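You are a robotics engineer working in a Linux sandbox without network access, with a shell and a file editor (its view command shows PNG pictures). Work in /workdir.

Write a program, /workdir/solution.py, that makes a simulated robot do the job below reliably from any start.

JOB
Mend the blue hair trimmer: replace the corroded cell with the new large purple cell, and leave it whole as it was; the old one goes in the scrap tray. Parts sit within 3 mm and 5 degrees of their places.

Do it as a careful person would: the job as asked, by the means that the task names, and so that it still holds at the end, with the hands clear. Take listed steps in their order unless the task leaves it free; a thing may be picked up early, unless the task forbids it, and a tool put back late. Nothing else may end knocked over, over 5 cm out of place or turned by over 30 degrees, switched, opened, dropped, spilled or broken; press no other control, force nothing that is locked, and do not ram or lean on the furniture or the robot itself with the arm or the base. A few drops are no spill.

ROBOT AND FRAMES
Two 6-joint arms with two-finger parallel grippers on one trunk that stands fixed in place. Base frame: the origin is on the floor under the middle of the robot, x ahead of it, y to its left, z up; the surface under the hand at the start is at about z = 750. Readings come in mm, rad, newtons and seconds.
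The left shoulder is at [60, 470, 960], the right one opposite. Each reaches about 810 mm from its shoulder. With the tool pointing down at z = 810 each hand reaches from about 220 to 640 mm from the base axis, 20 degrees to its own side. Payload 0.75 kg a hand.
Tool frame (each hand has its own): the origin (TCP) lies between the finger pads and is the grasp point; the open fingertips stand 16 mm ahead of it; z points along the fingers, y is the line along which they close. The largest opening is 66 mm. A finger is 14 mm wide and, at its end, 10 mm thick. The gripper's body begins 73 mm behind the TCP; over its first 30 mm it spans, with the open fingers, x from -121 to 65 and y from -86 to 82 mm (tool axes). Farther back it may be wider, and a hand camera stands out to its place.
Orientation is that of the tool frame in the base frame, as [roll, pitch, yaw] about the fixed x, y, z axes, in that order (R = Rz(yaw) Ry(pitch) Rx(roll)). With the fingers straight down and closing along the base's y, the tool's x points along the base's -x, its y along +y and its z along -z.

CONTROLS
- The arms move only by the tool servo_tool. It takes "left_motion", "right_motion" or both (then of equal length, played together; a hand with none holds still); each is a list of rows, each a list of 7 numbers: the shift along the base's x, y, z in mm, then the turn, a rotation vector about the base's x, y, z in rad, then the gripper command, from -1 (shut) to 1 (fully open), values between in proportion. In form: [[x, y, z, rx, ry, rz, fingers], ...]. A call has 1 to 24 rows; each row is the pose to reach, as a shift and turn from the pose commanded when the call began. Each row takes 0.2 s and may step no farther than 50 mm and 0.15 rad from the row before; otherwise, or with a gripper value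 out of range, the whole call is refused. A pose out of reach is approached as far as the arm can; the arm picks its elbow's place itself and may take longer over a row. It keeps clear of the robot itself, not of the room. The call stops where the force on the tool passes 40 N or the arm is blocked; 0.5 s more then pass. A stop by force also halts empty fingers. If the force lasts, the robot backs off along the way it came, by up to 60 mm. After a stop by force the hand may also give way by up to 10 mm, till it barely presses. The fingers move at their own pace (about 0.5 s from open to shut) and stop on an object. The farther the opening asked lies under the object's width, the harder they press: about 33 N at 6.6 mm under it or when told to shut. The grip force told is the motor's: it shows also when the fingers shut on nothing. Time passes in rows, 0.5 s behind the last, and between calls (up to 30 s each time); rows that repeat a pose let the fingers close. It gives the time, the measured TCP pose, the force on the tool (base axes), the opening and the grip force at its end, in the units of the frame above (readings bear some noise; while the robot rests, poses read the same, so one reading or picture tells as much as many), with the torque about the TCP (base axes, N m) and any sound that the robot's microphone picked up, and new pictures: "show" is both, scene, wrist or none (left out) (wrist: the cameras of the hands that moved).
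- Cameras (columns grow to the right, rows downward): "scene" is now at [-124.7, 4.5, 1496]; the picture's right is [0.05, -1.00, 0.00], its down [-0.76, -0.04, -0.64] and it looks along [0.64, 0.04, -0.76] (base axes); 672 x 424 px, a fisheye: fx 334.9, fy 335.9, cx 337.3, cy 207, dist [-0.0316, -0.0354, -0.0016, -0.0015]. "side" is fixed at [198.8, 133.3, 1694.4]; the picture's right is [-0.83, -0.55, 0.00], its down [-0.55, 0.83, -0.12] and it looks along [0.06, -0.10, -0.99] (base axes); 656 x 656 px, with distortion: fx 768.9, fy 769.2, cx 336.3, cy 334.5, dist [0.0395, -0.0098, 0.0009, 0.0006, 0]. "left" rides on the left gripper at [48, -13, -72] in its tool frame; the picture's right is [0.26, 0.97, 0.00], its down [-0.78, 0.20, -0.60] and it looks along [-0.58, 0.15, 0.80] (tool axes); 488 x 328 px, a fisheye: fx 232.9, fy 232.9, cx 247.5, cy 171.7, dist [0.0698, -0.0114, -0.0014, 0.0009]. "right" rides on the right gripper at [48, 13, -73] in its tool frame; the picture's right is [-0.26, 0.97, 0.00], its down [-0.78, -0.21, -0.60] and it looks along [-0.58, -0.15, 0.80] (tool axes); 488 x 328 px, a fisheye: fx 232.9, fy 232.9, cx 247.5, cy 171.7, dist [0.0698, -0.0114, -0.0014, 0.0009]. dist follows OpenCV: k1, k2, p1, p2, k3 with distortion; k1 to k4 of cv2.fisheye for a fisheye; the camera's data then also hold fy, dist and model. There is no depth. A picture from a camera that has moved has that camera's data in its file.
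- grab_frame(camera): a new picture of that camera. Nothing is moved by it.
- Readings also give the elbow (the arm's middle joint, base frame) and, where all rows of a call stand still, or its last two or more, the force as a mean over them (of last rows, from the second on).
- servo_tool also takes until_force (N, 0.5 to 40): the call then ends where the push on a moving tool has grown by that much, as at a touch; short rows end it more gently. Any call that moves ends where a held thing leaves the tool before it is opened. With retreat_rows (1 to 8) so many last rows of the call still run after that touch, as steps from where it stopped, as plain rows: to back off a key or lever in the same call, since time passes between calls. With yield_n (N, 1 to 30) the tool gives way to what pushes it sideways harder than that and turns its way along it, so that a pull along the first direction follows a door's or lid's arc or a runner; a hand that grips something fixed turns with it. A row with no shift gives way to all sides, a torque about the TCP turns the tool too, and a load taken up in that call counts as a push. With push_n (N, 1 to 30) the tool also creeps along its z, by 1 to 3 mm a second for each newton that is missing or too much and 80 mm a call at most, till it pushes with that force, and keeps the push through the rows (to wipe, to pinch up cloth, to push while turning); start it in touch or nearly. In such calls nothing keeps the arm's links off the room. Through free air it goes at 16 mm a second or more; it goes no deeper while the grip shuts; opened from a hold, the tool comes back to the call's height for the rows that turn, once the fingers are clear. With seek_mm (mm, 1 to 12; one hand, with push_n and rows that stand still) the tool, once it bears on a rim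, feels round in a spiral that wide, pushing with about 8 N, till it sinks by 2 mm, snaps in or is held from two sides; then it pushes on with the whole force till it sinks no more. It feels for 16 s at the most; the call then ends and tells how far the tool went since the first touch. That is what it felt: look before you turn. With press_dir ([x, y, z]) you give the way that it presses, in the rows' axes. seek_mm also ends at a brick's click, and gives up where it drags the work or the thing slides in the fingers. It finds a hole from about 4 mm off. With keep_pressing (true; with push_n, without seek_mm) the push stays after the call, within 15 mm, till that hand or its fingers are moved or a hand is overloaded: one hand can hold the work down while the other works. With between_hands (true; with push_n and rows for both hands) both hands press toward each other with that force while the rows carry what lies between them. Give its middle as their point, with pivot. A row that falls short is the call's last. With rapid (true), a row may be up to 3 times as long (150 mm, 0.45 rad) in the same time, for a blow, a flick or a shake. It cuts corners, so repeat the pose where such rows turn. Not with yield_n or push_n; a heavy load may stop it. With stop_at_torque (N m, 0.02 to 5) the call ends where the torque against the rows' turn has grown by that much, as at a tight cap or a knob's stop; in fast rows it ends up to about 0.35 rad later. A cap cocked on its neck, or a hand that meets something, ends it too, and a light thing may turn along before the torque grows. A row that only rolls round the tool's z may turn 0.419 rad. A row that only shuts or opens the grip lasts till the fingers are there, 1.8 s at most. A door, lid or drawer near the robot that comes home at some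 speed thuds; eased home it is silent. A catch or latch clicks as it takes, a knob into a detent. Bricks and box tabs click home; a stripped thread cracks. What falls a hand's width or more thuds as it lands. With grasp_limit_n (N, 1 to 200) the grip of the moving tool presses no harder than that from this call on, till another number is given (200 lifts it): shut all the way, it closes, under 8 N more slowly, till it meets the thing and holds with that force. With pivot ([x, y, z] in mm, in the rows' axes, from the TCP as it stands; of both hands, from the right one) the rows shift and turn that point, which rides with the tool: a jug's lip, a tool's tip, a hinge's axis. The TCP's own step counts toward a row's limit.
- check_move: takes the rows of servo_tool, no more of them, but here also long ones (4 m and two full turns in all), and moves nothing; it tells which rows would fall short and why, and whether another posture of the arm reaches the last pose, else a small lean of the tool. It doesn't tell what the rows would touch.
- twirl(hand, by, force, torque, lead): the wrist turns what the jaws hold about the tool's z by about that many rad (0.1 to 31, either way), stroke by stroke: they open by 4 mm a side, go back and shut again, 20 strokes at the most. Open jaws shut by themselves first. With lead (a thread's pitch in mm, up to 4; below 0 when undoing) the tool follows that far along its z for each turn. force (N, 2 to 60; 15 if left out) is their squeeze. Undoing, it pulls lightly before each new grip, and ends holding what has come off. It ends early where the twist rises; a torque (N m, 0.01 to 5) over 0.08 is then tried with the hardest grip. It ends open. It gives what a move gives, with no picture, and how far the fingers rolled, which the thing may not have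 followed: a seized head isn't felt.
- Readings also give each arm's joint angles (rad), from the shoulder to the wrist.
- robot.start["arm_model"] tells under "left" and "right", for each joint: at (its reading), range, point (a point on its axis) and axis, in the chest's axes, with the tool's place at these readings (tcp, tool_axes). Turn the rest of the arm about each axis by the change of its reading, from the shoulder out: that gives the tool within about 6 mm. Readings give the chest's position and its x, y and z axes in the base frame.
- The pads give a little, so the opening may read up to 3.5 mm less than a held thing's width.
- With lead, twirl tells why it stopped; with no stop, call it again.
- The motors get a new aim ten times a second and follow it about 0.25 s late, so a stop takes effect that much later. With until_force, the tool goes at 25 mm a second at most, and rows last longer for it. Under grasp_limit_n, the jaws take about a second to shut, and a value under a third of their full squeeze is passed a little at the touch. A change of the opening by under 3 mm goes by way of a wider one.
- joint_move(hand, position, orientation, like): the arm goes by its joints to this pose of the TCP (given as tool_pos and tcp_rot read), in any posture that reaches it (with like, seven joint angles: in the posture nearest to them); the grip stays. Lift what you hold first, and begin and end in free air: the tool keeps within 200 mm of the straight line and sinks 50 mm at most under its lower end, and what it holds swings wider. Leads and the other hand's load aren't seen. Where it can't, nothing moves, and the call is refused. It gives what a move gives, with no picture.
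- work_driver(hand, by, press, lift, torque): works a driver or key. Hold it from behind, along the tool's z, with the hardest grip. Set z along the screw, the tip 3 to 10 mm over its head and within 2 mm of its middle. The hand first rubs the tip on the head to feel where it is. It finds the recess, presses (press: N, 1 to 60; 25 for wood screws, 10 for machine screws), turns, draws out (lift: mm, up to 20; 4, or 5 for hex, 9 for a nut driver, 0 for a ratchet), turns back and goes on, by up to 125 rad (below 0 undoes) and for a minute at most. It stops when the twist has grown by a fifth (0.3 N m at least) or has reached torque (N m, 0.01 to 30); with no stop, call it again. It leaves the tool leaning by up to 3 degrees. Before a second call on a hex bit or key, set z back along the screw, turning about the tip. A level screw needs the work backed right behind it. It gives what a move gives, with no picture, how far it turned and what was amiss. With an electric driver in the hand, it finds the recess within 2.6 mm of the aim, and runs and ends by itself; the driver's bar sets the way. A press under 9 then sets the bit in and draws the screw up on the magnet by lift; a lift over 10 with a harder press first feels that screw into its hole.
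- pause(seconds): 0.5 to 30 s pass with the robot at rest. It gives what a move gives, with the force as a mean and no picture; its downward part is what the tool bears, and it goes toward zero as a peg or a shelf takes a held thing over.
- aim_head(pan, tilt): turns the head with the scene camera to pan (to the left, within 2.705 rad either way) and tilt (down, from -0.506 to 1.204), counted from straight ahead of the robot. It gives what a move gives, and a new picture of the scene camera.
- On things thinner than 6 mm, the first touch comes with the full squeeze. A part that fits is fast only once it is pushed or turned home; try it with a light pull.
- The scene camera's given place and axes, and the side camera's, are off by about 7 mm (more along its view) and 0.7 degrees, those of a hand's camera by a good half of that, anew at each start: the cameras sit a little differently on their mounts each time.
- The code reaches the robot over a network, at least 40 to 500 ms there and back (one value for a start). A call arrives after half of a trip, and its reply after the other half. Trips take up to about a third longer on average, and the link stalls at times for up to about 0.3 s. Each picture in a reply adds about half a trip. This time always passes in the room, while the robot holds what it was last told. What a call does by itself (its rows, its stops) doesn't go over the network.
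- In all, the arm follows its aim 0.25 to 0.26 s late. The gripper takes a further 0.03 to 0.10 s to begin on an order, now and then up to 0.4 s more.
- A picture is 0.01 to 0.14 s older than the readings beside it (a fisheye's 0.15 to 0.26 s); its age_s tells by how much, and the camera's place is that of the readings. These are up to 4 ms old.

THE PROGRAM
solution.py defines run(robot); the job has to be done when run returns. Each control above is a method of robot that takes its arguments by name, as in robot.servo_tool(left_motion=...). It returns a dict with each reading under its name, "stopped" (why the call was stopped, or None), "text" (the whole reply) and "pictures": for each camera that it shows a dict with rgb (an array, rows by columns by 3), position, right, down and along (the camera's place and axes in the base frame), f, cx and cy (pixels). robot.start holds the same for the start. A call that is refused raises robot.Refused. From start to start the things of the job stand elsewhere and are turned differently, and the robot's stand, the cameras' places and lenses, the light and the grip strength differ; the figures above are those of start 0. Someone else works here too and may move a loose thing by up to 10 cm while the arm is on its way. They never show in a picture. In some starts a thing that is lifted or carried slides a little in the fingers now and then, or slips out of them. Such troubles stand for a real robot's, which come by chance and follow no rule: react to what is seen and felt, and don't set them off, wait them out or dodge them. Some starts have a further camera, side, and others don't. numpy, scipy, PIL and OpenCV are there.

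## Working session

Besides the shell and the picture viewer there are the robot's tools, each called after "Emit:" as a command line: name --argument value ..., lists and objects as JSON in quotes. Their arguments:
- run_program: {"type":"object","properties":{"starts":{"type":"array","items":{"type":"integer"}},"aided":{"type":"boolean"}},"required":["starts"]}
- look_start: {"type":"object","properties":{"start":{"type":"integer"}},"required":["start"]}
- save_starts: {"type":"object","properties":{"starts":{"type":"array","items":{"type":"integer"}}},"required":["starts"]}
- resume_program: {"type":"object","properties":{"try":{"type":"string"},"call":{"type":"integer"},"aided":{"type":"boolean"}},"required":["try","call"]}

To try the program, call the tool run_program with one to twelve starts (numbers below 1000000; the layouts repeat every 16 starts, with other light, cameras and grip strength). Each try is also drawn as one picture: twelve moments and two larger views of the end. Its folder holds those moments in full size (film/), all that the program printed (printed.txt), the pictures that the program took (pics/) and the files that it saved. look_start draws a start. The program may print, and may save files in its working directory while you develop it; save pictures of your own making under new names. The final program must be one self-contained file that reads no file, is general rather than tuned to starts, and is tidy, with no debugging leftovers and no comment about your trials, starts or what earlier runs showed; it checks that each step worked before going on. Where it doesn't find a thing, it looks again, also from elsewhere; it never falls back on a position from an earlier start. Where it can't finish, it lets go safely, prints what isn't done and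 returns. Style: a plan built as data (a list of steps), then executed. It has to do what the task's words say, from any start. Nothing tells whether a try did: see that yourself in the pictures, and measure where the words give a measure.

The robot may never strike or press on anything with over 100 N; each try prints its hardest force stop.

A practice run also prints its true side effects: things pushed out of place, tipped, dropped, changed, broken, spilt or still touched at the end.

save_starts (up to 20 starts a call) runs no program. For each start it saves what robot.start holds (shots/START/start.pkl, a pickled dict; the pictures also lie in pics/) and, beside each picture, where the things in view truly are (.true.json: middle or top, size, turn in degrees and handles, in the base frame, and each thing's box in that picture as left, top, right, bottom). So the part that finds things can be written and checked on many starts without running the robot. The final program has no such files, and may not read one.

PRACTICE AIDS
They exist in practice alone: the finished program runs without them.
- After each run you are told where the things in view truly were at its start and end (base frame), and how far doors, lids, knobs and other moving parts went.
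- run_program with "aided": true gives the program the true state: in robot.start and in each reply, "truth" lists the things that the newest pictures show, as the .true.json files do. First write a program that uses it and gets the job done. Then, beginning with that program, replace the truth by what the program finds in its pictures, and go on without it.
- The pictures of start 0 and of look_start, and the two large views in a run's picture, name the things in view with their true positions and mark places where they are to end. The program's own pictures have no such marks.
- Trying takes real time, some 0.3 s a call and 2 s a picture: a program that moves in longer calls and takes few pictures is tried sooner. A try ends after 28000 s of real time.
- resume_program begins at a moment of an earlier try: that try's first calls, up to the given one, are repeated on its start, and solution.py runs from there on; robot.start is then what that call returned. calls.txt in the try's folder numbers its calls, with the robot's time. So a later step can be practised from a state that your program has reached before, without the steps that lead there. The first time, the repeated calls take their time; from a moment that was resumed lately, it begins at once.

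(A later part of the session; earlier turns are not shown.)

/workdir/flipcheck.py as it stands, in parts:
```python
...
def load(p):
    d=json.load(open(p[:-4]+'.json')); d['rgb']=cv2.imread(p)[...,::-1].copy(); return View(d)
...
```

Emit:
run_program --starts '[144,145,146,147,148,149,150,151,152,153,154,155]'

```text
start 144: the program ran to its end; ended at 593 s after 305 calls; force stops 0; side effects: none; picture: runs/058_start144/film.png
truly, at the start (base frame, mm): large trimmer shell middle [416.0, 158.0, 764.0], turned -58.0 degrees; large purple cell middle [294.0, 191.0, 759.0], turned 111.0 degrees; blue trimmer cover middle [425.0, 144.0, 769.0], turned -58.0 degrees; scrap tray top [313.0, -21.0, 754.0], turned 107.0 degrees; scrap tray middle [313.0, -21.0, 762.0], turned 107.0 degrees; flux brush middle [518.0, -153.0, 754.0], turned -92.0 degrees; battery cell middle [555.0, 20.0, 759.0], turned 180.0 degrees; brass wool pot middle [584.0, -68.0, 766.0], turned 90.0 degrees; battery cell middle [555.0, 62.0, 759.0], turned 180.0 degrees; spare cell tray middle [555.0, 60.0, 754.0], turned 90.0 degrees; flux tin lid middle [584.0, -148.0, 768.0], turned 90.0 degrees; new parts tray middle [325.0, 320.0, 756.0], turned -90.0 degrees; flux tin middle [584.0, -148.0, 761.0], turned 90.0 degrees; battery cell middle [555.0, 104.0, 759.0], turned 180.0 degrees; cell charger plug middle [575.0, 427.0, 806.0], turned 0.0 degrees; soldering iron button middle [654.0, -118.0, 794.0], slid to -0.0 (shut 0.0, open 1.0)
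truly, at the end (base frame, mm): large trimmer shell middle [416.0, 163.0, 764.0], turned -57.0 degrees; large purple cell middle [444.0, 119.0, 763.0], turned -59.0 degrees; blue trimmer cover middle [425.0, 149.0, 769.0], turned -57.0 degrees; corroded cell middle [313.0, -19.0, 763.0], turned 106.0 degrees; scrap tray top [313.0, -21.0, 754.0], turned 107.0 degrees; new parts tray middle [325.0, 320.0, 756.0], turned -90.0 degrees; contact cleaner nozzle middle [584.0, -416.0, 964.0], slid to -0.0 (shut 0.0, open 3.0); stubby screwdriver middle [518.0, -310.0, 766.0], turned 95.0 degrees; contact cleaner can middle [584.0, -408.0, 853.0], turned 90.0 degrees; cell charger plug middle [575.0, 427.0, 806.0], turned 0.0 degrees; clear tape roll middle [582.0, -348.0, 762.0], turned 90.0 degrees; cell charger cord middle [584.0, 335.0, 757.0]; computer mouse middle [585.0, -250.0, 772.0], turned 174.0 degrees; flux brush middle [518.0, -153.0, 754.0], turned -92.0 degrees; thermal pad blister pack middle [620.0, -485.0, 756.0], turned 78.0 degrees; scrap tray middle [313.0, -21.0, 762.0], turned 107.0 degrees
truly, parts that move: soldering iron button slides from 0 (shut) to 1 (open) mm: -0 at the start, -0 to -0 on the way, -0 at the end; contact cleaner nozzle slides from 0 (shut) to 3 (open) mm: -0 at the start, -0 to -0 on the way, -0 at the end; charger button slides from 0 (shut) to 1 (open) mm: -0 at the start, -0 to -0 on the way, -0 at the end; cell charger spring contact slides from -1 (shut) to 2 (open) mm: -0.6 at the start, -0.6 to -0.6 on the way, -0.6 at the end; cell tester spring contact slides from -1 (shut) to 2 (open) mm: -0.6 at the start, -0.6 to -0.6 on the way, -0.6 at the end
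Done: the trimmer has its new cell and is closed; the corroded cell is in the scrap tray.

start 145: the program ran to its end; ended at 401 s after 298 calls; force stops 0; side effects: none; picture: runs/058_start145/film.png
truly, at the start (base frame, mm): large trimmer shell middle [475.0, 71.0, 764.0], turned -90.0 degrees; large purple cell middle [374.0, 96.0, 759.0], turned 171.0 degrees; blue trimmer cover middle [475.0, 54.0, 769.0], turned -90.0 degrees; scrap tray top [380.0, -185.0, 754.0], turned -90.0 degrees; scrap tray middle [380.0, -185.0, 762.0], turned -90.0 degrees; new parts tray middle [375.0, 220.0, 756.0], turned -90.0 degrees; battery cell middle [605.0, -80.0, 759.0], turned 180.0 degrees; battery cell middle [605.0, -38.0, 759.0], turned 180.0 degrees; spare cell tray middle [605.0, -40.0, 754.0], turned 90.0 degrees; battery cell middle [605.0, 4.0, 759.0], turned 180.0 degrees; flux brush middle [568.0, -253.0, 754.0], turned -92.0 degrees; brass wool pot middle [634.0, -168.0, 766.0], turned 90.0 degrees; flux tin lid middle [634.0, -248.0, 768.0], turned 90.0 degrees; flux tin middle [634.0, -248.0, 761.0], turned 90.0 degrees; charger button middle [658.0, 120.0, 775.0], slid to -0.0 (shut 0.0, open 1.0)
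truly, at the end (base frame, mm): large trimmer shell middle [472.0, 72.0, 764.0], turned -92.0 degrees; large purple cell middle [471.0, 20.0, 763.0], turned -93.0 degrees; blue trimmer cover middle [472.0, 55.0, 769.0], turned -92.0 degrees; corroded cell middle [381.0, -184.0, 763.0], turned -90.0 degrees; scrap tray top [380.0, -185.0, 754.0], turned -90.0 degrees; new parts tray middle [375.0, 220.0, 756.0], turned -90.0 degrees; scrap tray middle [380.0, -185.0, 762.0], turned -90.0 degrees; stubby screwdriver middle [568.0, -410.0, 766.0], turned 95.0 degrees; contact cleaner nozzle middle [634.0, -516.0, 964.0], slid to -0.0 (shut 0.0, open 3.0); flux brush middle [568.0, -253.0, 754.0], turned -92.0 degrees; contact cleaner can middle [634.0, -508.0, 853.0], turned 90.0 degrees; cell charger plug middle [625.0, 327.0, 806.0], turned 0.0 degrees; computer mouse middle [635.0, -350.0, 772.0], turned 174.0 degrees; clear tape roll middle [632.0, -448.0, 762.0], turned 90.0 degrees; flux tin lid middle [634.0, -248.0, 768.0], turned 90.0 degrees; flux tin middle [634.0, -248.0, 761.0], turned 90.0 degrees
truly, parts that move: charger button slides from 0 (shut) to 1 (open) mm: -0 at the start, -0 to -0 on the way, -0 at the end; contact cleaner nozzle slides from 0 (shut) to 3 (open) mm: -0 at the start, -0 to -0 on the way, -0 at the end; cell charger spring contact slides from -1 (shut) to 2 (open) mm: -0.6 at the start, -0.6 to -0.6 on the way, -0.6 at the end; cell tester spring contact slides from -1 (shut) to 2 (open) mm: -0.6 at the start, -0.6 to -0.6 on the way, -0.6 at the end
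Done: the trimmer has its new cell and is closed; the corroded cell is in the scrap tray.

start 146: the program ran to its end; ended at 552 s after 291 calls; force stops 0; side effects: none; picture: runs/058_start146/film.png
truly, at the start (base frame, mm): large trimmer shell middle [459.0, 29.0, 764.0], turned -10.0 degrees; large purple cell middle [370.0, 303.0, 759.0], turned -55.0 degrees; blue trimmer cover middle [476.0, 26.0, 769.0], turned -10.0 degrees; scrap tray top [430.0, -185.0, 754.0], turned -90.0 degrees; scrap tray middle [430.0, -185.0, 762.0], turned -90.0 degrees; new parts tray middle [425.0, 220.0, 756.0], turned -90.0 degrees; battery cell middle [655.0, -80.0, 759.0], turned 180.0 degrees; battery cell middle [655.0, -38.0, 759.0], turned 180.0 degrees; spare cell tray middle [655.0, -40.0, 754.0], turned 90.0 degrees; battery cell middle [655.0, 4.0, 759.0], turned 180.0 degrees; flux brush middle [618.0, -253.0, 754.0], turned -92.0 degrees; brass wool pot middle [684.0, -168.0, 766.0], turned 90.0 degrees; cell charger plug middle [675.0, 327.0, 806.0], turned 0.0 degrees
truly, at the end (base frame, mm): large trimmer shell middle [458.0, 27.0, 764.0], turned -12.0 degrees; large purple cell middle [509.0, 15.0, 763.0], turned -13.0 degrees; blue trimmer cover middle [475.0, 23.0, 769.0], turned -13.0 degrees; corroded cell middle [438.0, -185.0, 763.0], turned 89.0 degrees; scrap tray top [430.0, -185.0, 754.0], turned -90.0 degrees; new parts tray middle [425.0, 220.0, 756.0], turned -90.0 degrees; scrap tray middle [430.0, -185.0, 762.0], turned -90.0 degrees; stubby screwdriver middle [618.0, -410.0, 766.0], turned 95.0 degrees; flux brush middle [618.0, -253.0, 754.0], turned -92.0 degrees; contact cleaner nozzle middle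 [684.0, -516.0, 964.0], slid to -0.0 (shut 0.0, open 3.0); cell charger plug middle [675.0, 327.0, 806.0], turned 0.0 degrees; contact cleaner can middle [684.0, -508.0, 853.0], turned 90.0 degrees
truly, parts that move: contact cleaner nozzle slides from 0 (shut) to 3 (open) mm: -0 at the start, -0 to -0 on the way, -0 at the end; charger button slides from 0 (shut) to 1 (open) mm: -0 at the start, -0 to -0 on the way, -0 at the end; cell charger spring contact slides from -1 (shut) to 2 (open) mm: -0.6 at the start, -0.6 to -0.6 on the way, -0.6 at the end; soldering iron button slides from 0 (shut) to 1 (open) mm: -0 at the start, -0 to -0 on the way, -0 at the end
Trouble: the cover lies elsewhere
Done: the trimmer has its new cell and is closed; the corroded cell is in the scrap tray.

start 147: the program ran to its end; ended at 542 s after 274 calls; force stops 0; side effects: none; picture: runs/058_start147/film.png
truly, at the start (base frame, mm): large trimmer shell middle [363.0, 41.0, 764.0], turned -57.0 degrees; large purple cell middle [230.0, 123.0, 759.0], turned 3.0 degrees; blue trimmer cover middle [373.0, 27.0, 769.0], turned -57.0 degrees; scrap tray top [280.0, -185.0, 754.0], turned -90.0 degrees; new parts tray middle [275.0, 220.0, 756.0], turned -90.0 degrees; scrap tray middle [280.0, -185.0, 762.0], turned -90.0 degrees; cell charger plug middle [525.0, 327.0, 806.0], turned 0.0 degrees; cell charger cord middle [534.0, 235.0, 757.0]; battery cell middle [505.0, 4.0, 759.0], turned 180.0 degrees; battery cell middle [505.0, -80.0, 759.0], turned 180.0 degrees; battery cell middle [505.0, -38.0, 759.0], turned 180.0 degrees; cell charger middle [570.0, 90.0, 768.0], turned -90.0 degrees; spare cell tray middle [505.0, -40.0, 754.0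], turned 90.0 degrees; brass wool pot middle [534.0, -168.0, 766.0], turned 90.0 degrees; flux brush middle [468.0, -253.0, 754.0], turned -92.0 degrees; flux tin lid middle [534.0, -248.0, 768.0], turned 90.0 degrees
truly, at the end (base frame, mm): large trimmer shell middle [361.0, 48.0, 764.0], turned -56.0 degrees; large trimmer motor middle [343.0, 74.0, 763.0], turned -56.0 degrees; switch board middle [363.0, 45.0, 764.0], turned -56.0 degrees; large purple cell middle [390.0, 4.0, 763.0], turned -56.0 degrees; blue trimmer cover middle [371.0, 34.0, 769.0], turned -56.0 degrees; corroded cell middle [281.0, -184.0, 763.0], turned -51.0 degrees; scrap tray top [280.0, -184.0, 754.0], turned -90.0 degrees; new parts tray middle [275.0, 220.0, 756.0], turned -90.0 degrees; stubby screwdriver middle [468.0, -410.0, 766.0], turned 95.0 degrees; contact cleaner nozzle middle [534.0, -516.0, 964.0], slid to -0.0 (shut 0.0, open 3.0); scrap tray middle [280.0, -184.0, 762.0], turned -90.0 degrees; cell charger plug middle [525.0, 327.0, 806.0], turned 0.0 degrees; contact cleaner can middle [534.0, -508.0, 853.0], turned 90.0 degrees; flux brush middle [468.0, -253.0, 754.0], turned -92.0 degrees; computer mouse middle [535.0, -350.0, 772.0], turned 174.0 degrees; clear tape roll middle [532.0, -448.0, 762.0], turned 90.0 degrees
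truly, parts that move: contact cleaner nozzle slides from 0 (shut) to 3 (open) mm: -0 at the start, -0 to -0 on the way, -0 at the end; charger button slides from 0 (shut) to 1 (open) mm: -0 at the start, -0 to -0 on the way, -0 at the end; cell charger spring contact slides from -1 (shut) to 2 (open) mm: -0.6 at the start, -0.6 to -0.6 on the way, -0.6 at the end; soldering iron button slides from 0 (shut) to 1 (open) mm: -0 at the start, -0 to -0 on the way, -0 at the end; cell tester spring contact slides from -1 (shut) to 2 (open) mm: -0.6 at the start, -0.6 to -0.6 on the way, -0.6 at the end
Done: the trimmer has its new cell and is closed; the corroded cell is in the scrap tray.

start 148: the program ran to its end; ended at 341 s after 206 calls; force stops 0; side effects: none; picture: runs/058_start148/film.png
truly, at the start (base frame, mm): large trimmer shell middle [353.0, 22.0, 764.0], turned -104.0 degrees; large purple cell middle [251.0, -60.0, 759.0], turned 76.0 degrees; blue trimmer cover middle [349.0, 5.0, 769.0], turned -104.0 degrees; scrap tray top [280.0, -185.0, 754.0], turned -90.0 degrees; scrap tray middle [280.0, -185.0, 762.0], turned -90.0 degrees; flux brush middle [468.0, -253.0, 754.0], turned -92.0 degrees; flux tin lid middle [534.0, -248.0, 768.0], turned 90.0 degrees; new parts tray middle [275.0, 220.0, 756.0], turned -90.0 degrees; brass wool pot middle [534.0, -168.0, 766.0], turned 90.0 degrees; flux tin middle [534.0, -248.0, 761.0], turned 90.0 degrees; contact cleaner nozzle middle [534.0, -516.0, 964.0], slid to -0.0 (shut 0.0, open 3.0); battery cell middle [505.0, -80.0, 759.0], turned 180.0 degrees; computer mouse middle [535.0, -350.0, 772.0], turned 174.0 degrees; cordless soldering iron middle [604.0, -200.0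, 784.0], turned 90.0 degrees; stubby screwdriver middle [468.0, -410.0, 766.0], turned 95.0 degrees; battery cell middle [505.0, -38.0, 759.0], turned 180.0 degrees
truly, at the end (base frame, mm): large trimmer shell middle [348.0, 27.0, 764.0], turned -107.0 degrees; large trimmer motor middle [358.0, 58.0, 763.0], turned -107.0 degrees; switch board middle [348.0, 24.0, 764.0], turned -107.0 degrees; large purple cell middle [333.0, -23.0, 763.0], turned -108.0 degrees; blue trimmer cover middle [343.0, 11.0, 769.0], turned -107.0 degrees; corroded cell middle [283.0, -184.0, 763.0], turned 69.0 degrees; scrap tray top [280.0, -185.0, 754.0], turned -90.0 degrees; new parts tray middle [275.0, 220.0, 756.0], turned -90.0 degrees; stubby screwdriver middle [468.0, -410.0, 766.0], turned 95.0 degrees; scrap tray middle [280.0, -185.0, 762.0], turned -90.0 degrees; contact cleaner nozzle middle [534.0, -516.0, 964.0], slid to -0.0 (shut 0.0, open 3.0); contact cleaner can middle [534.0, -508.0, 853.0], turned 90.0 degrees; cell charger plug middle [525.0, 327.0, 806.0], turned 0.0 degrees; flux brush middle [468.0, -253.0, 754.0], turned -92.0 degrees; computer mouse middle [535.0, -350.0, 772.0], turned 174.0 degrees; clear tape roll middle [532.0, -448.0, 762.0], turned 90.0 degrees
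truly, parts that move: contact cleaner nozzle slides from 0 (shut) to 3 (open) mm: -0 at the start, -0 to -0 on the way, -0 at the end; cell tester spring contact slides from -1 (shut) to 2 (open) mm: -0.6 at the start, -0.6 to -0.6 on the way, -0.6 at the end; charger button slides from 0 (shut) to 1 (open) mm: -0 at the start, -0 to -0 on the way, -0 at the end; cell charger spring contact slides from -1 (shut) to 2 (open) mm: -0.6 at the start, -0.6 to -0.6 on the way, -0.6 at the end
Done: the trimmer has its new cell and is closed; the corroded cell is in the scrap tray.

start 149: the program ran to its end; ended at 460 s after 262 calls; force stops 0; side effects: none; picture: runs/058_start149/film.png
truly, at the start (base frame, mm): large trimmer shell middle [408.0, 15.0, 764.0], turned -118.0 degrees; large purple cell middle [364.0, 272.0, 759.0], turned 120.0 degrees; blue trimmer cover middle [400.0, 0.0, 769.0], turned -118.0 degrees; scrap tray top [421.0, -165.0, 754.0], turned 104.0 degrees; scrap tray middle [421.0, -165.0, 762.0], turned 104.0 degrees; new parts tray middle [375.0, 170.0, 756.0], turned -90.0 degrees; battery cell middle [605.0, -130.0, 759.0], turned 180.0 degrees; battery cell middle [605.0, -88.0, 759.0], turned 180.0 degrees; cell charger plug middle [625.0, 277.0, 806.0], turned 0.0 degrees; spare cell tray middle [605.0, -90.0, 754.0], turned 90.0 degrees; battery cell middle [605.0, -46.0, 759.0], turned 180.0 degrees; flux brush middle [568.0, -303.0, 754.0], turned -92.0 degrees; brass wool pot middle [634.0, -218.0, 766.0], turned 90.0 degrees; cell charger cord middle [634.0, 185.0, 757.0]; flux tin lid middle [634.0, -298.0, 768.0], turned 90.0 degrees; flux tin middle [634.0, -298.0, 761.0], turned 90.0 degrees
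truly, at the end (base frame, mm): large trimmer shell middle [407.0, 17.0, 764.0], turned -118.0 degrees; large purple cell middle [382.0, -29.0, 763.0], turned -119.0 degrees; blue trimmer cover middle [399.0, 2.0, 769.0], turned -118.0 degrees; corroded cell middle [422.0, -164.0, 763.0], turned 103.0 degrees; scrap tray top [421.0, -165.0, 754.0], turned 104.0 degrees; new parts tray middle [375.0, 170.0, 756.0], turned -90.0 degrees; scrap tray middle [421.0, -165.0, 762.0], turned 104.0 degrees; stubby screwdriver middle [568.0, -460.0, 766.0], turned 95.0 degrees; flux brush middle [568.0, -303.0, 754.0], turned -92.0 degrees; contact cleaner nozzle middle [634.0, -566.0, 964.0], slid to -0.0 (shut 0.0, open 3.0); cell charger plug middle [625.0, 277.0, 806.0], turned 0.0 degrees; contact cleaner can middle [634.0, -558.0, 853.0], turned 90.0 degrees; computer mouse middle [635.0, -400.0, 772.0], turned 174.0 degrees; clear tape roll middle [632.0, -498.0, 762.0], turned 90.0 degrees; flux tin lid middle [634.0, -298.0, 768.0], turned 90.0 degrees; flux tin middle [634.0, -298.0, 761.0], turned 90.0 degrees
truly, parts that move: charger button slides from 0 (shut) to 1 (open) mm: -0 at the start, -0 to -0 on the way, -0 at the end; contact cleaner nozzle slides from 0 (shut) to 3 (open) mm: -0 at the start, -0 to -0 on the way, -0 at the end; cell charger spring contact slides from -1 (shut) to 2 (open) mm: -0.6 at the start, -0.6 to -0.6 on the way, -0.6 at the end
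Done: the trimmer has its new cell and is closed; the corroded cell is in the scrap tray.

start 150: the program ran to its end; ended at 553 s after 275 calls; force stops 0; side effects: none; picture: runs/058_start150/film.png
truly, at the start (base frame, mm): large trimmer shell middle [381.0, 90.0, 764.0], turned -63.0 degrees; large purple cell middle [368.0, 422.0, 759.0], turned 153.0 degrees; blue trimmer cover middle [389.0, 75.0, 769.0], turned -63.0 degrees; scrap tray top [330.0, -85.0, 754.0], turned -90.0 degrees; scrap tray middle [330.0, -85.0, 762.0], turned -90.0 degrees; flux brush middle [518.0, -153.0, 754.0], turned -92.0 degrees; battery cell middle [555.0, 20.0, 759.0], turned 180.0 degrees; brass wool pot middle [584.0, -68.0, 766.0], turned 90.0 degrees; battery cell middle [555.0, 62.0, 759.0], turned 180.0 degrees; spare cell tray middle [555.0, 60.0, 754.0], turned 90.0 degrees; flux tin lid middle [584.0, -148.0, 768.0], turned 90.0 degrees; flux tin middle [584.0, -148.0, 761.0], turned 90.0 degrees; battery cell middle [555.0, 104.0, 759.0], turned 180.0 degrees; new parts tray middle [325.0, 320.0, 756.0], turned -90.0 degrees; soldering iron button middle [654.0, -118.0, 794.0], slid to -0.0 (shut 0.0, open 1.0); cordless soldering iron middle [654.0, -100.0, 784.0], turned 90.0 degrees
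truly, at the end (base frame, mm): large trimmer shell middle [381.0, 91.0, 764.0], turned -64.0 degrees; large purple cell middle [404.0, 43.0, 763.0], turned -64.0 degrees; blue trimmer cover middle [389.0, 75.0, 769.0], turned -64.0 degrees; corroded cell middle [337.0, -82.0, 763.0], turned 89.0 degrees; scrap tray top [330.0, -85.0, 754.0], turned -90.0 degrees; new parts tray middle [325.0, 320.0, 756.0], turned -90.0 degrees; contact cleaner nozzle middle [584.0, -416.0, 964.0], slid to -0.0 (shut 0.0, open 3.0); stubby screwdriver middle [518.0, -310.0, 766.0], turned 95.0 degrees; contact cleaner can middle [584.0, -408.0, 853.0], turned 90.0 degrees; cell charger plug middle [575.0, 427.0, 806.0], turned 0.0 degrees; cell charger cord middle [584.0, 335.0, 757.0]; clear tape roll middle [582.0, -348.0, 762.0], turned 90.0 degrees; stiff cleaning brush middle [522.0, -582.0, 754.0], turned 93.0 degrees; scrap tray middle [330.0, -85.0, 762.0], turned -90.0 degrees; computer mouse middle [585.0, -250.0, 772.0], turned 174.0 degrees; flux brush middle [518.0, -153.0, 754.0], turned -92.0 degrees
truly, parts that move: soldering iron button slides from 0 (shut) to 1 (open) mm: -0 at the start, -0 to -0 on the way, -0 at the end; contact cleaner nozzle slides from 0 (shut) to 3 (open) mm: -0 at the start, -0 to -0 on the way, -0 at the end; charger button slides from 0 (shut) to 1 (open) mm: -0 at the start, -0 to -0 on the way, -0 at the end; cell charger spring contact slides from -1 (shut) to 2 (open) mm: -0.6 at the start, -0.6 to -0.6 on the way, -0.6 at the end
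Done: the trimmer has its new cell and is closed; the corroded cell is in the scrap tray.

start 151: the program ran to its end; ended at 533 s after 283 calls; force stops 0; side effects: none; picture: runs/058_start151/film.png
truly, at the start (base frame, mm): large trimmer shell middle [357.0, 77.0, 764.0], turned -127.0 degrees; large purple cell middle [329.0, 200.0, 759.0], turned 11.0 degrees; blue trimmer cover middle [347.0, 63.0, 769.0], turned -127.0 degrees; scrap tray top [330.0, -135.0, 754.0], turned -90.0 degrees; cell charger plug middle [575.0, 377.0, 806.0], turned 0.0 degrees; cell charger cord middle [584.0, 285.0, 757.0]; new parts tray middle [325.0, 270.0, 756.0], turned -90.0 degrees; scrap tray middle [330.0, -135.0, 762.0], turned -90.0 degrees; cell charger middle [620.0, 140.0, 768.0], turned -90.0 degrees; battery cell middle [555.0, 54.0, 759.0], turned -180.0 degrees; battery cell middle [555.0, 12.0, 759.0], turned -180.0 degrees; spare cell tray middle [555.0, 10.0, 754.0], turned 90.0 degrees; battery cell middle [555.0, -30.0, 759.0], turned -180.0 degrees; flux brush middle [518.0, -203.0, 754.0], turned -92.0 degrees; microfibre cloth middle [807.0, 302.0, 753.0]; brass wool pot middle [584.0, -118.0, 766.0], turned 90.0 degrees
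truly, at the end (base frame, mm): large trimmer shell middle [360.0, 79.0, 764.0], turned -129.0 degrees; large purple cell middle [327.0, 38.0, 763.0], turned -129.0 degrees; blue trimmer cover middle [349.0, 66.0, 769.0], turned -129.0 degrees; corroded cell middle [331.0, -134.0, 763.0], turned -91.0 degrees; scrap tray top [330.0, -135.0, 754.0], turned -90.0 degrees; new parts tray middle [325.0, 270.0, 756.0], turned -90.0 degrees; stubby screwdriver middle [518.0, -360.0, 766.0], turned 95.0 degrees; contact cleaner nozzle middle [584.0, -466.0, 964.0], slid to -0.0 (shut 0.0, open 3.0); contact cleaner can middle [584.0, -458.0, 853.0], turned 90.0 degrees; cell charger plug middle [575.0, 377.0, 806.0], turned 0.0 degrees; scrap tray middle [330.0, -135.0, 762.0], turned -90.0 degrees; clear tape roll middle [582.0, -398.0, 762.0], turned 90.0 degrees; computer mouse middle [585.0, -300.0, 772.0], turned 174.0 degrees; flux brush middle [518.0, -203.0, 754.0], turned -92.0 degrees; cell charger cord middle [584.0, 285.0, 757.0]; flux tin lid middle [584.0, -198.0, 768.0], turned 90.0 degrees
truly, parts that move: contact cleaner nozzle slides from 0 (shut) to 3 (open) mm: -0 at the start, -0 to -0 on the way, -0 at the end; charger button slides from 0 (shut) to 1 (open) mm: -0 at the start, -0 to -0 on the way, -0 at the end; cell charger spring contact slides from -1 (shut) to 2 (open) mm: -0.6 at the start, -0.6 to -0.6 on the way, -0.6 at the end; cell tester spring contact slides from -1 (shut) to 2 (open) mm: -0.6 at the start, -0.6 to -0.6 on the way, -0.6 at the end; soldering iron button slides from 0 (shut) to 1 (open) mm: -0 at the start, -0 to -0 on the way, -0 at the end
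Done: the trimmer has its new cell and is closed; the corroded cell is in the scrap tray.

start 152: the program ran to its end; ended at 469 s after 301 calls; force stops 0; side effects: none; picture: runs/058_start152/film.png
truly, at the start (base frame, mm): large trimmer shell middle [423.0, -24.0, 764.0], turned -129.0 degrees; large purple cell middle [387.0, 131.0, 759.0], turned 36.0 degrees; blue trimmer cover middle [412.0, -37.0, 769.0], turned -129.0 degrees; scrap tray top [430.0, -185.0, 754.0], turned -90.0 degrees; scrap tray middle [430.0, -185.0, 762.0], turned -90.0 degrees; new parts tray middle [425.0, 220.0, 756.0], turned -90.0 degrees; flux brush middle [618.0, -253.0, 754.0], turned -92.0 degrees; battery cell middle [655.0, -80.0, 759.0], turned 180.0 degrees; battery cell middle [655.0, -38.0, 759.0], turned 180.0 degrees; spare cell tray middle [655.0, -40.0, 754.0], turned 90.0 degrees; brass wool pot middle [684.0, -168.0, 766.0], turned 90.0 degrees; battery cell middle [655.0, 4.0, 759.0], turned 180.0 degrees
truly, at the end (base frame, mm): large trimmer shell middle [423.0, -16.0, 764.0], turned -129.0 degrees; large trimmer motor middle [443.0, 9.0, 763.0], turned -129.0 degrees; switch board middle [421.0, -19.0, 764.0], turned -129.0 degrees; large purple cell middle [390.0, -57.0, 763.0], turned -129.0 degrees; blue trimmer cover middle [412.0, -30.0, 769.0], turned -129.0 degrees; corroded cell middle [432.0, -183.0, 763.0], turned -91.0 degrees; scrap tray top [430.0, -185.0, 754.0], turned -90.0 degrees; new parts tray middle [425.0, 220.0, 756.0], turned -90.0 degrees; scrap tray middle [430.0, -185.0, 762.0], turned -90.0 degrees; stubby screwdriver middle [618.0, -410.0, 766.0], turned 95.0 degrees; flux brush middle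 [618.0, -253.0, 754.0], turned -92.0 degrees; contact cleaner nozzle middle [684.0, -516.0, 964.0], slid to -0.0 (shut 0.0, open 3.0); cell charger plug middle [675.0, 327.0, 806.0], turned 0.0 degrees; contact cleaner can middle [684.0, -508.0, 853.0], turned 90.0 degrees
truly, parts that move: contact cleaner nozzle slides from 0 (shut) to 3 (open) mm: -0 at the start, -0 to -0 on the way, -0 at the end; charger button slides from 0 (shut) to 1 (open) mm: -0 at the start, -0 to -0 on the way, -0 at the end; cell charger spring contact slides from -1 (shut) to 2 (open) mm: -0.6 at the start, -0.6 to -0.6 on the way, -0.6 at the end; soldering iron button slides from 0 (shut) to 1 (open) mm: -0 at the start, -0 to -0 on the way, -0 at the end
Done: the trimmer has its new cell and is closed; the corroded cell is in the scrap tray.

start 153: the program ran to its end; ended at 448 s after 273 calls; force stops 0; side effects: none; picture: runs/058_start153/film.png
truly, at the start (base frame, mm): large trimmer shell middle [387.0, -55.0, 764.0], turned -168.0 degrees; large purple cell middle [318.0, 45.0, 759.0], turned 77.0 degrees; blue trimmer cover middle [370.0, -59.0, 769.0], turned -168.0 degrees; scrap tray top [380.0, -235.0, 754.0], turned -90.0 degrees; new parts tray middle [375.0, 170.0, 756.0], turned -90.0 degrees; scrap tray middle [380.0, -235.0, 762.0], turned -90.0 degrees; flux brush middle [568.0, -303.0, 754.0], turned -92.0 degrees; battery cell middle [605.0, -46.0, 759.0], turned -180.0 degrees; battery cell middle [605.0, -88.0, 759.0], turned -180.0 degrees; charger button middle [658.0, 70.0, 775.0], slid to -0.0 (shut 0.0, open 1.0); spare cell tray middle [605.0, -90.0, 754.0], turned 90.0 degrees; battery cell middle [605.0,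 -130.0, 759.0], turned -180.0 degrees; brass wool pot middle [634.0, -218.0, 766.0], turned 90.0 degrees; flux tin lid middle [634.0, -298.0, 768.0], turned 90.0 degrees; cell charger cord middle [634.0, 185.0, 757.0]; cell charger plug middle [625.0, 277.0, 806.0], turned 0.0 degrees
truly, at the end (base frame, mm): large trimmer shell middle [388.0, -50.0, 764.0], turned -171.0 degrees; large trimmer motor middle [420.0, -45.0, 763.0], turned -171.0 degrees; switch board middle [385.0, -51.0, 764.0], turned -171.0 degrees; large purple cell middle [336.0, -59.0, 763.0], turned -171.0 degrees; blue trimmer cover middle [371.0, -53.0, 769.0], turned -170.0 degrees; corroded cell middle [380.0, -231.0, 763.0], turned -90.0 degrees; scrap tray top [380.0, -235.0, 754.0], turned -90.0 degrees; scrap tray middle [380.0, -235.0, 762.0], turned -90.0 degrees; new parts tray middle [375.0, 170.0, 756.0], turned -90.0 degrees; stubby screwdriver middle [568.0, -460.0, 766.0], turned 95.0 degrees; flux brush middle [568.0, -303.0, 754.0], turned -92.0 degrees; contact cleaner nozzle middle [634.0, -566.0, 964.0], slid to -0.0 (shut 0.0, open 3.0); contact cleaner can middle [634.0, -558.0, 853.0], turned 90.0 degrees; computer mouse middle [635.0, -400.0, 772.0], turned 174.0 degrees; cell charger plug middle [625.0, 277.0, 806.0], turned 0.0 degrees; flux tin lid middle [634.0, -298.0, 768.0], turned 90.0 degrees
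truly, parts that move: charger button slides from 0 (shut) to 1 (open) mm: -0 at the start, -0 to -0 on the way, -0 at the end; contact cleaner nozzle slides from 0 (shut) to 3 (open) mm: -0 at the start, -0 to -0 on the way, -0 at the end; cell charger spring contact slides from -1 (shut) to 2 (open) mm: -0.6 at the start, -0.6 to -0.6 on the way, -0.6 at the end; cell tester spring contact slides from -1 (shut) to 2 (open) mm: -0.6 at the start, -0.6 to -0.6 on the way, -0.6 at the end
Done: the trimmer has its new cell and is closed; the corroded cell is in the scrap tray.

start 154: the program ran to its end; ended at 481 s after 270 calls; force stops 0; side effects: none; picture: runs/058_start154/film.png
truly, at the start (base frame, mm): large trimmer shell middle [396.0, -44.0, 764.0], turned -129.0 degrees; large purple cell middle [278.0, 6.0, 759.0], turned -82.0 degrees; blue trimmer cover middle [385.0, -58.0, 769.0], turned -129.0 degrees; scrap tray top [330.0, -235.0, 754.0], turned -90.0 degrees; new parts tray middle [325.0, 170.0, 756.0], turned -90.0 degrees; scrap tray middle [330.0, -235.0, 762.0], turned -90.0 degrees; charger button middle [608.0, 70.0, 775.0], slid to -0.0 (shut 0.0, open 1.0); cell charger plug middle [575.0, 277.0, 806.0], turned 0.0 degrees; battery cell middle [555.0, -46.0, 759.0], turned 180.0 degrees; cell charger cord middle [584.0, 185.0, 757.0]; battery cell middle [555.0, -88.0, 759.0], turned 180.0 degrees; cell charger spring contact middle [637.0, 62.0, 780.0], slid to -0.6 (shut -1.0, open 2.0); cell charger middle [620.0, 40.0, 768.0], turned -90.0 degrees; spare cell tray middle [555.0, -90.0, 754.0], turned 90.0 degrees; battery cell middle [555.0, -130.0, 759.0], turned 180.0 degrees; flux brush middle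 [518.0, -303.0, 754.0], turned -92.0 degrees
truly, at the end (base frame, mm): large trimmer shell middle [403.0, -34.0, 764.0], turned -132.0 degrees; large trimmer motor middle [424.0, -10.0, 763.0], turned -132.0 degrees; switch board middle [401.0, -36.0, 764.0], turned -132.0 degrees; large purple cell middle [368.0, -73.0, 763.0], turned -131.0 degrees; blue trimmer cover middle [392.0, -47.0, 769.0], turned -132.0 degrees; corroded cell middle [332.0, -234.0, 763.0], turned -90.0 degrees; scrap tray top [330.0, -235.0, 754.0], turned -90.0 degrees; scrap tray middle [330.0, -235.0, 762.0], turned -90.0 degrees; new parts tray middle [325.0, 170.0, 756.0], turned -90.0 degrees; stubby screwdriver middle [518.0, -460.0, 766.0], turned 95.0 degrees; flux brush middle [518.0, -303.0, 754.0], turned -92.0 degrees; contact cleaner nozzle middle [584.0, -566.0, 964.0], slid to -0.0 (shut 0.0, open 3.0); computer mouse middle [585.0, -400.0, 772.0], turned 174.0 degrees; contact cleaner can middle [584.0, -558.0, 853.0], turned 90.0 degrees; cell charger plug middle [575.0, 277.0, 806.0], turned 0.0 degrees; flux tin lid middle [584.0, -298.0, 768.0], turned 90.0 degrees
truly, parts that move: charger button slides from 0 (shut) to 1 (open) mm: -0 at the start, -0 to -0 on the way, -0 at the end; cell charger spring contact slides from -1 (shut) to 2 (open) mm: -0.6 at the start, -0.6 to -0.6 on the way, -0.6 at the end; contact cleaner nozzle slides from 0 (shut) to 3 (open) mm: -0 at the start, -0 to -0 on the way, -0 at the end; cell tester spring contact slides from -1 (shut) to 2 (open) mm: -0.6 at the start, -0.6 to -0.6 on the way, -0.6 at the end
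Trouble: the cover lies elsewhere
Done: the trimmer has its new cell and is closed; the corroded cell is in the scrap tray.

start 155: the program ran to its end; ended at 715 s after 335 calls; force stops 0; side effects: none; picture: runs/058_start155/film.png
truly, at the start (base frame, mm): large trimmer shell middle [488.0, 88.0, 764.0], turned -133.0 degrees; large purple cell middle [556.0, 223.0, 759.0], turned 82.0 degrees; blue trimmer cover middle [476.0, 75.0, 769.0], turned -133.0 degrees; scrap tray top [430.0, -85.0, 754.0], turned -90.0 degrees; scrap tray middle [430.0, -85.0, 762.0], turned -90.0 degrees; new parts tray middle [425.0, 320.0, 756.0], turned -90.0 degrees; flux brush middle [618.0, -153.0, 754.0], turned -92.0 degrees; battery cell middle [655.0, 20.0, 759.0], turned 180.0 degrees; battery cell middle [655.0, 62.0, 759.0], turned 180.0 degrees; brass wool pot middle [684.0, -68.0, 766.0], turned 90.0 degrees; spare cell tray middle [655.0, 60.0, 754.0], turned 90.0 degrees; cell charger plug middle [675.0, 427.0, 806.0], turned 0.0 degrees; flux tin lid middle [684.0, -148.0, 768.0], turned 90.0 degrees; battery cell middle [655.0, 104.0, 759.0], turned 180.0 degrees; flux tin middle [684.0, -148.0, 761.0], turned 90.0 degrees; cell charger cord middle [684.0, 335.0, 757.0]
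truly, at the end (base frame, mm): large trimmer shell middle [488.0, 85.0, 764.0], turned -135.0 degrees; large purple cell middle [451.0, 48.0, 763.0], turned -135.0 degrees; blue trimmer cover middle [476.0, 73.0, 769.0], turned -135.0 degrees; corroded cell middle [434.0, -81.0, 763.0], turned -89.0 degrees; scrap tray top [432.0, -85.0, 754.0], turned -90.0 degrees; new parts tray middle [425.0, 320.0, 756.0], turned -90.0 degrees; stubby screwdriver middle [618.0, -310.0, 766.0], turned 95.0 degrees; contact cleaner nozzle middle [684.0, -416.0, 964.0], slid to -0.0 (shut 0.0, open 3.0); scrap tray middle [432.0, -85.0, 762.0], turned -90.0 degrees; contact cleaner can middle [684.0, -408.0, 853.0], turned 90.0 degrees; cell charger plug middle [675.0, 427.0, 806.0], turned 0.0 degrees; stiff cleaning brush middle [622.0, -582.0, 754.0], turned 93.0 degrees
truly, parts that move: contact cleaner nozzle slides from 0 (shut) to 3 (open) mm: -0 at the start, -0 to -0 on the way, -0 at the end; charger button slides from 0 (shut) to 1 (open) mm: -0 at the start, -0 to -0 on the way, -0 at the end; cell tester spring contact slides from -1 (shut) to 2 (open) mm: -0.6 at the start, -0.6 to -0.6 on the way, -0.6 at the end; cell charger spring contact slides from -1 (shut) to 2 (open) mm: -0.6 at the start, -0.6 to -0.6 on the way, -0.6 at the end
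Trouble: the fingers don't get round the trimmer
Done: the trimmer has its new cell and is closed; the corroded cell is in the scrap tray.
```

```bash
cd /workdir && ls runs/058_start146/film | head -20 && python - <<'E'
import cv2, numpy as np
ims=[]
for s in range(144,156):
    f=cv2.imread(f'runs/058_start{s}/film.png')
    im=f[388:600,958:1280][12:]
    im=cv2.resize(im[40:150,60:260],None,fx=2,fy=2,interpolation=cv2.INTER_CUBIC)
    cv2.putText(im,str(s),(4,16),0,0.55,(0,255,0),2); ims.append(im)
cv2.imwrite('/tmp/m.png',np.vstack([np.hstack(ims[i:i+3]) for i in range(0,12,3)]))
E
for s in 146 154 155; do echo == $s; cat runs/058_start$s/printed.txt; grep -v -E "s (servo_tool|grab_frame|joint_move|aim_head)$" runs/058_start$s/calls.txt | head; done
```

```text
00_0s.png
01_29s.png
02_52s.png
03_79s.png
04_104s.png
05_137s.png
06_177s.png
07_237s.png
08_295s.png
09_368s.png
10_459s.png
11_552s.png
== 146
Trouble: the cover lies elsewhere
Done: the trimmer has its new cell and is closed; the corroded cell is in the scrap tray.
== 154
Trouble: the cover lies elsewhere
Done: the trimmer has its new cell and is closed; the corroded cell is in the scrap tray.
== 155
Trouble: the fingers don't get round the trimmer
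Done: the trimmer has its new cell and is closed; the corroded cell is in the scrap tray.
```

View /tmp/m.png

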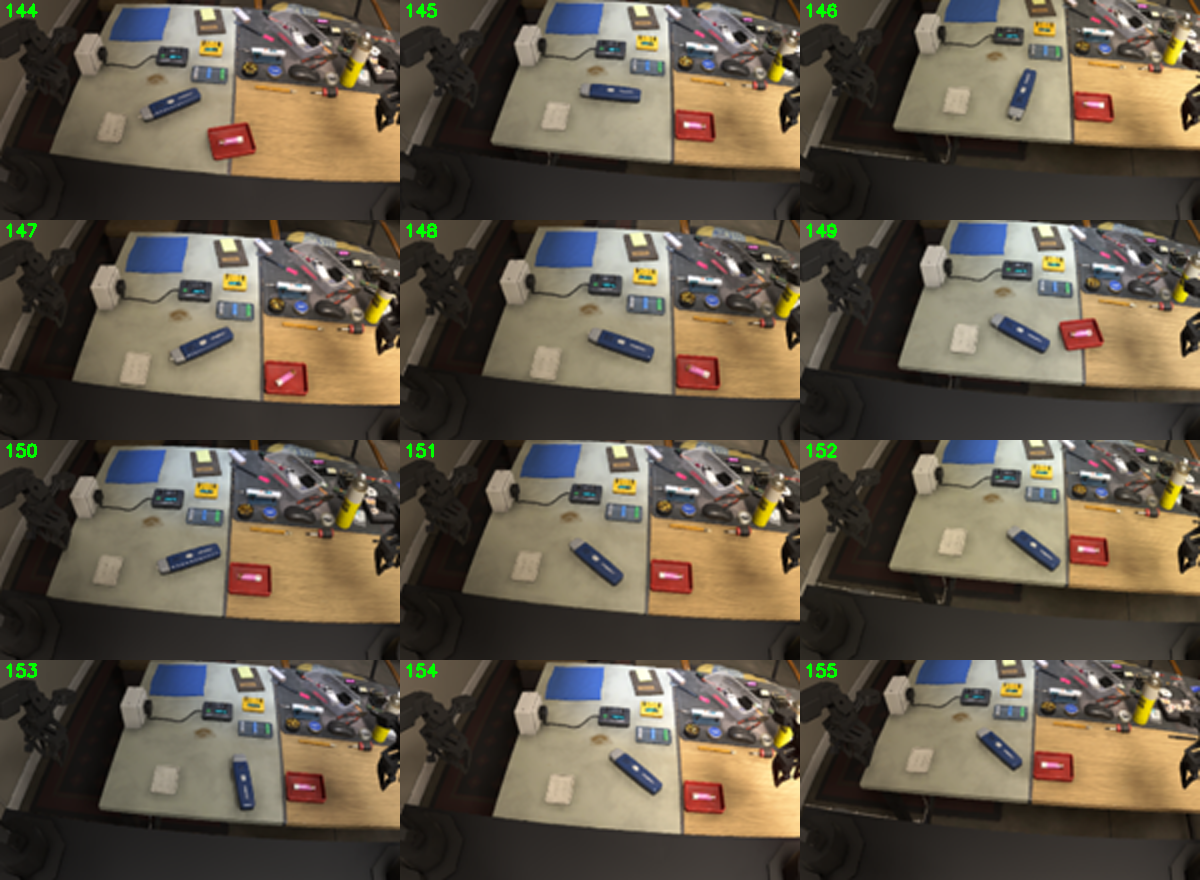

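```bash
cd /workdir && python - <<'E'
import cv2, numpy as np, glob
rows=[]
for s in (146,154,155):
    ims=[]
    for f in sorted(glob.glob(f'runs/058_start{s}/film/*.png'))[:12]:
        im=cv2.imread(f); h,w=im.shape[:2]
        im=im[int(h*.22):int(h*.66),int(w*.3):int(w*.68)]
        im=cv2.resize(im,(216,158),interpolation=cv2.INTER_AREA)
        cv2.putText(im,f'{s} '+f.split('_')[-1][:-4],(3,12),0,0.42,(0,255,0),1); ims.append(im)
    rows+= [np.hstack(ims[:6]),np.hstack(ims[6:12])]
cv2.imwrite('/tmp/m.png',np.vstack(rows))
E
```

```text
(no output)
```

View /tmp/m.png

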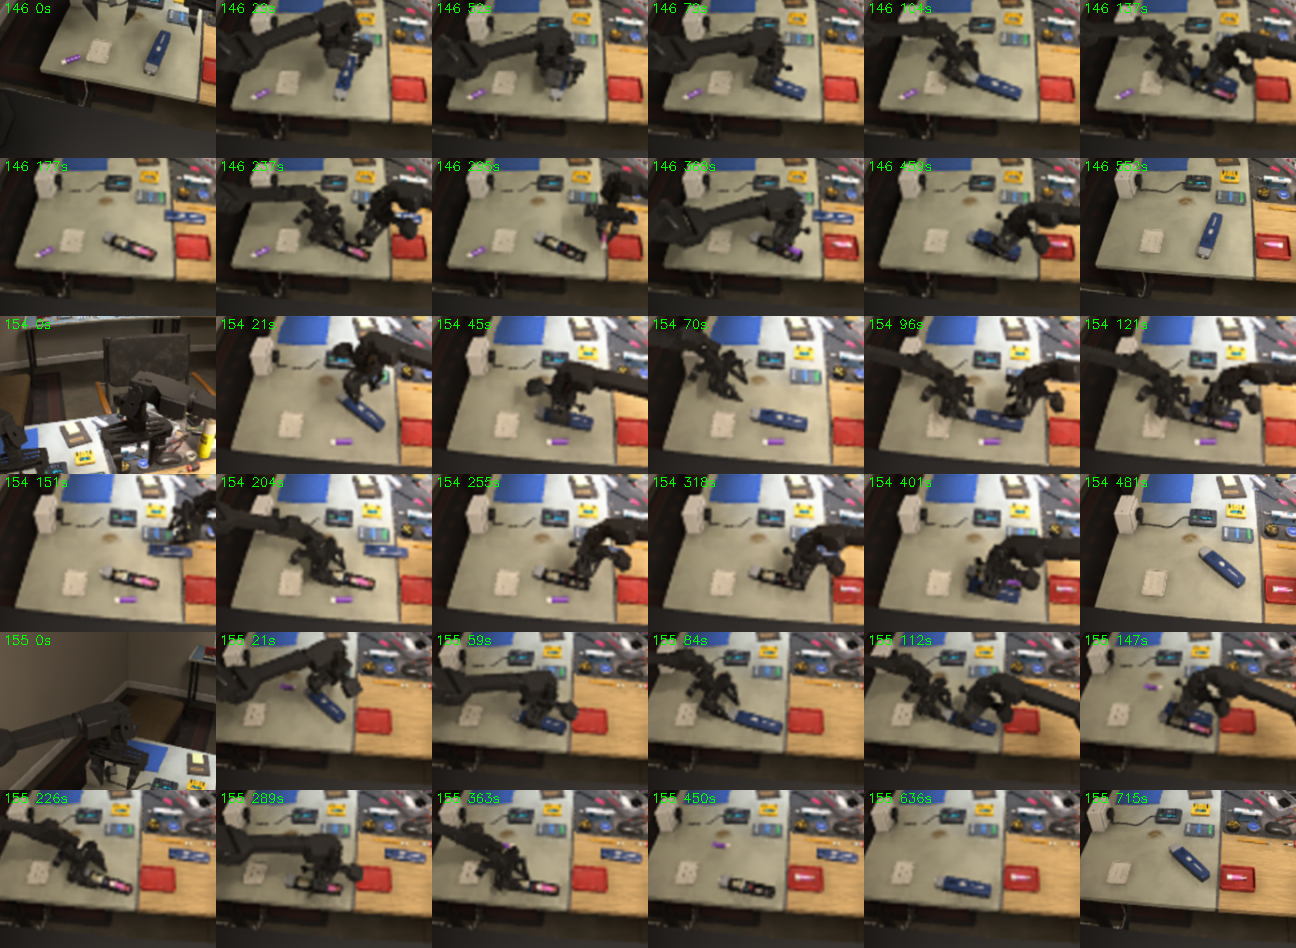

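```bash
cd /workdir && python - <<'E'
import cv2, numpy as np, glob, json
for s in (146,154):
    calls=[l.split() for l in open(f'runs/058_start{s}/calls.txt')]
    times=[c[1] for c in calls if c[3]=='grab_frame']
    fs=[f for f in sorted(glob.glob(f'runs/058_start{s}/pics/*.png')) if not f.split('/')[-1].startswith('000')]
    print(s,len(times),len(fs))
    out=[]
    for f in fs:
        d=json.load(open(f[:-4]+'.json')); out.append(f.split('/')[-1][:-4].replace('right','r').replace('left','l')+str([int(v) for v in d['position']]).replace(' ',''))
    print(' '.join(out))
E
```

```text
146 51 52
003_scene[-130,7,1489] 004_scene[-130,7,1489] 008_l[473,33,938] 011_l[477,27,921] 013_l[481,30,866] 022_l[481,31,838] 033_l[479,32,877] 039_l[418,-1,877] 051_l[416,-2,915] 055_l[468,120,921] 058_l[451,91,877] 065_l[450,89,848] 075_r[426,0,938] 077_r[445,45,894] 082_r[445,43,866] 103_r[443,44,914] 106_r[577,-130,900] 117_r[576,-154,925] 123_l[448,85,912] 126_l[428,46,876] 133_l[428,42,847] 144_r[419,-14,928] 147_r[423,2,882] 155_r[422,2,852] 174_r[423,2,900] 178_r[421,-216,906] 180_r[425,-220,897] 190_r[425,-208,930] 197_l[385,275,920] 200_l[392,273,873] 208_l[392,274,842] 214_l[392,275,892] 217_l[361,-46,864] 219_l[415,-49,866] 221_l[381,-58,863] 241_l[384,-58,914] 246_r[577,-194,927] 248_r[577,-161,885] 255_r[538,-115,926] 257_r[542,-80,885] 261_r[547,-79,855] 267_r[550,-79,898] 270_r[487,-11,897] 272_r[336,-19,900] 275_r[422,14,889] 290_r[411,-4,929] 296_l[406,-2,916] 298_l[407,-4,867] 305_l[408,0,837] 313_l[407,-1,879] 317_l[480,33,883] 328_l[478,28,918]
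154 51 52
003_scene[-129,7,1489] 004_scene[-130,7,1489] 007_r[390,-4,935] 010_r[353,-73,923] 013_r[354,-72,873] 019_r[354,-74,845] 027_r[352,-73,884] 029_r[332,-49,886] 041_r[334,-49,922] 049_l[391,103,929] 051_l[376,67,890] 056_l[368,57,857] 069_r[363,-30,939] 071_r[374,19,896] 081_r[374,17,866] 101_r[374,19,917] 103_r[491,-98,901] 115_r[489,-118,928] 121_l[363,58,910] 124_l[353,10,871] 129_l[353,6,845] 139_r[364,-43,929] 142_r[368,-26,883] 150_r[366,-25,853] 168_r[367,-23,903] 170_r[355,-195,910] 172_r[345,-202,896] 183_r[348,-211,935] 187_r[300,23,929] 190_r[292,37,881] 196_r[289,35,848] 203_r[290,36,895] 206_r[338,-19,875] 208_r[390,-27,878] 210_r[365,-22,875] 229_r[360,-32,930] 232_r[491,-126,931] 234_r[492,-108,883] 241_r[434,-155,933] 243_r[436,-135,885] 250_r[435,-134,854] 253_r[434,-134,900] 256_r[441,12,893] 259_r[309,41,894] 261_r[376,27,887] 277_r[369,16,929] 281_r[330,-45,921] 283_r[330,-47,873] 290_r[327,-46,843] 295_r[328,-45,885] 297_r[358,-63,885] 308_r[358,-62,922]
```

```bash
cd /workdir && python - <<'E'
import cv2, numpy as np
rows=[]
for s,ns in ((146,('117','246','248','255')),(154,('115','232','234','241'))):
    ims=[]
    for n in ns:
        im=cv2.resize(cv2.imread(f'runs/058_start{s}/pics/{n}_right.png'),None,fx=.68,fy=.68,interpolation=cv2.INTER_AREA)
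        cv2.putText(im,f'{s} {n}',(3,12),0,0.45,(0,255,0),1); ims.append(im)
    rows.append(np.hstack(ims))
cv2.imwrite('/tmp/m.png',np.vstack(rows))
E
```

```text
(no output)
```

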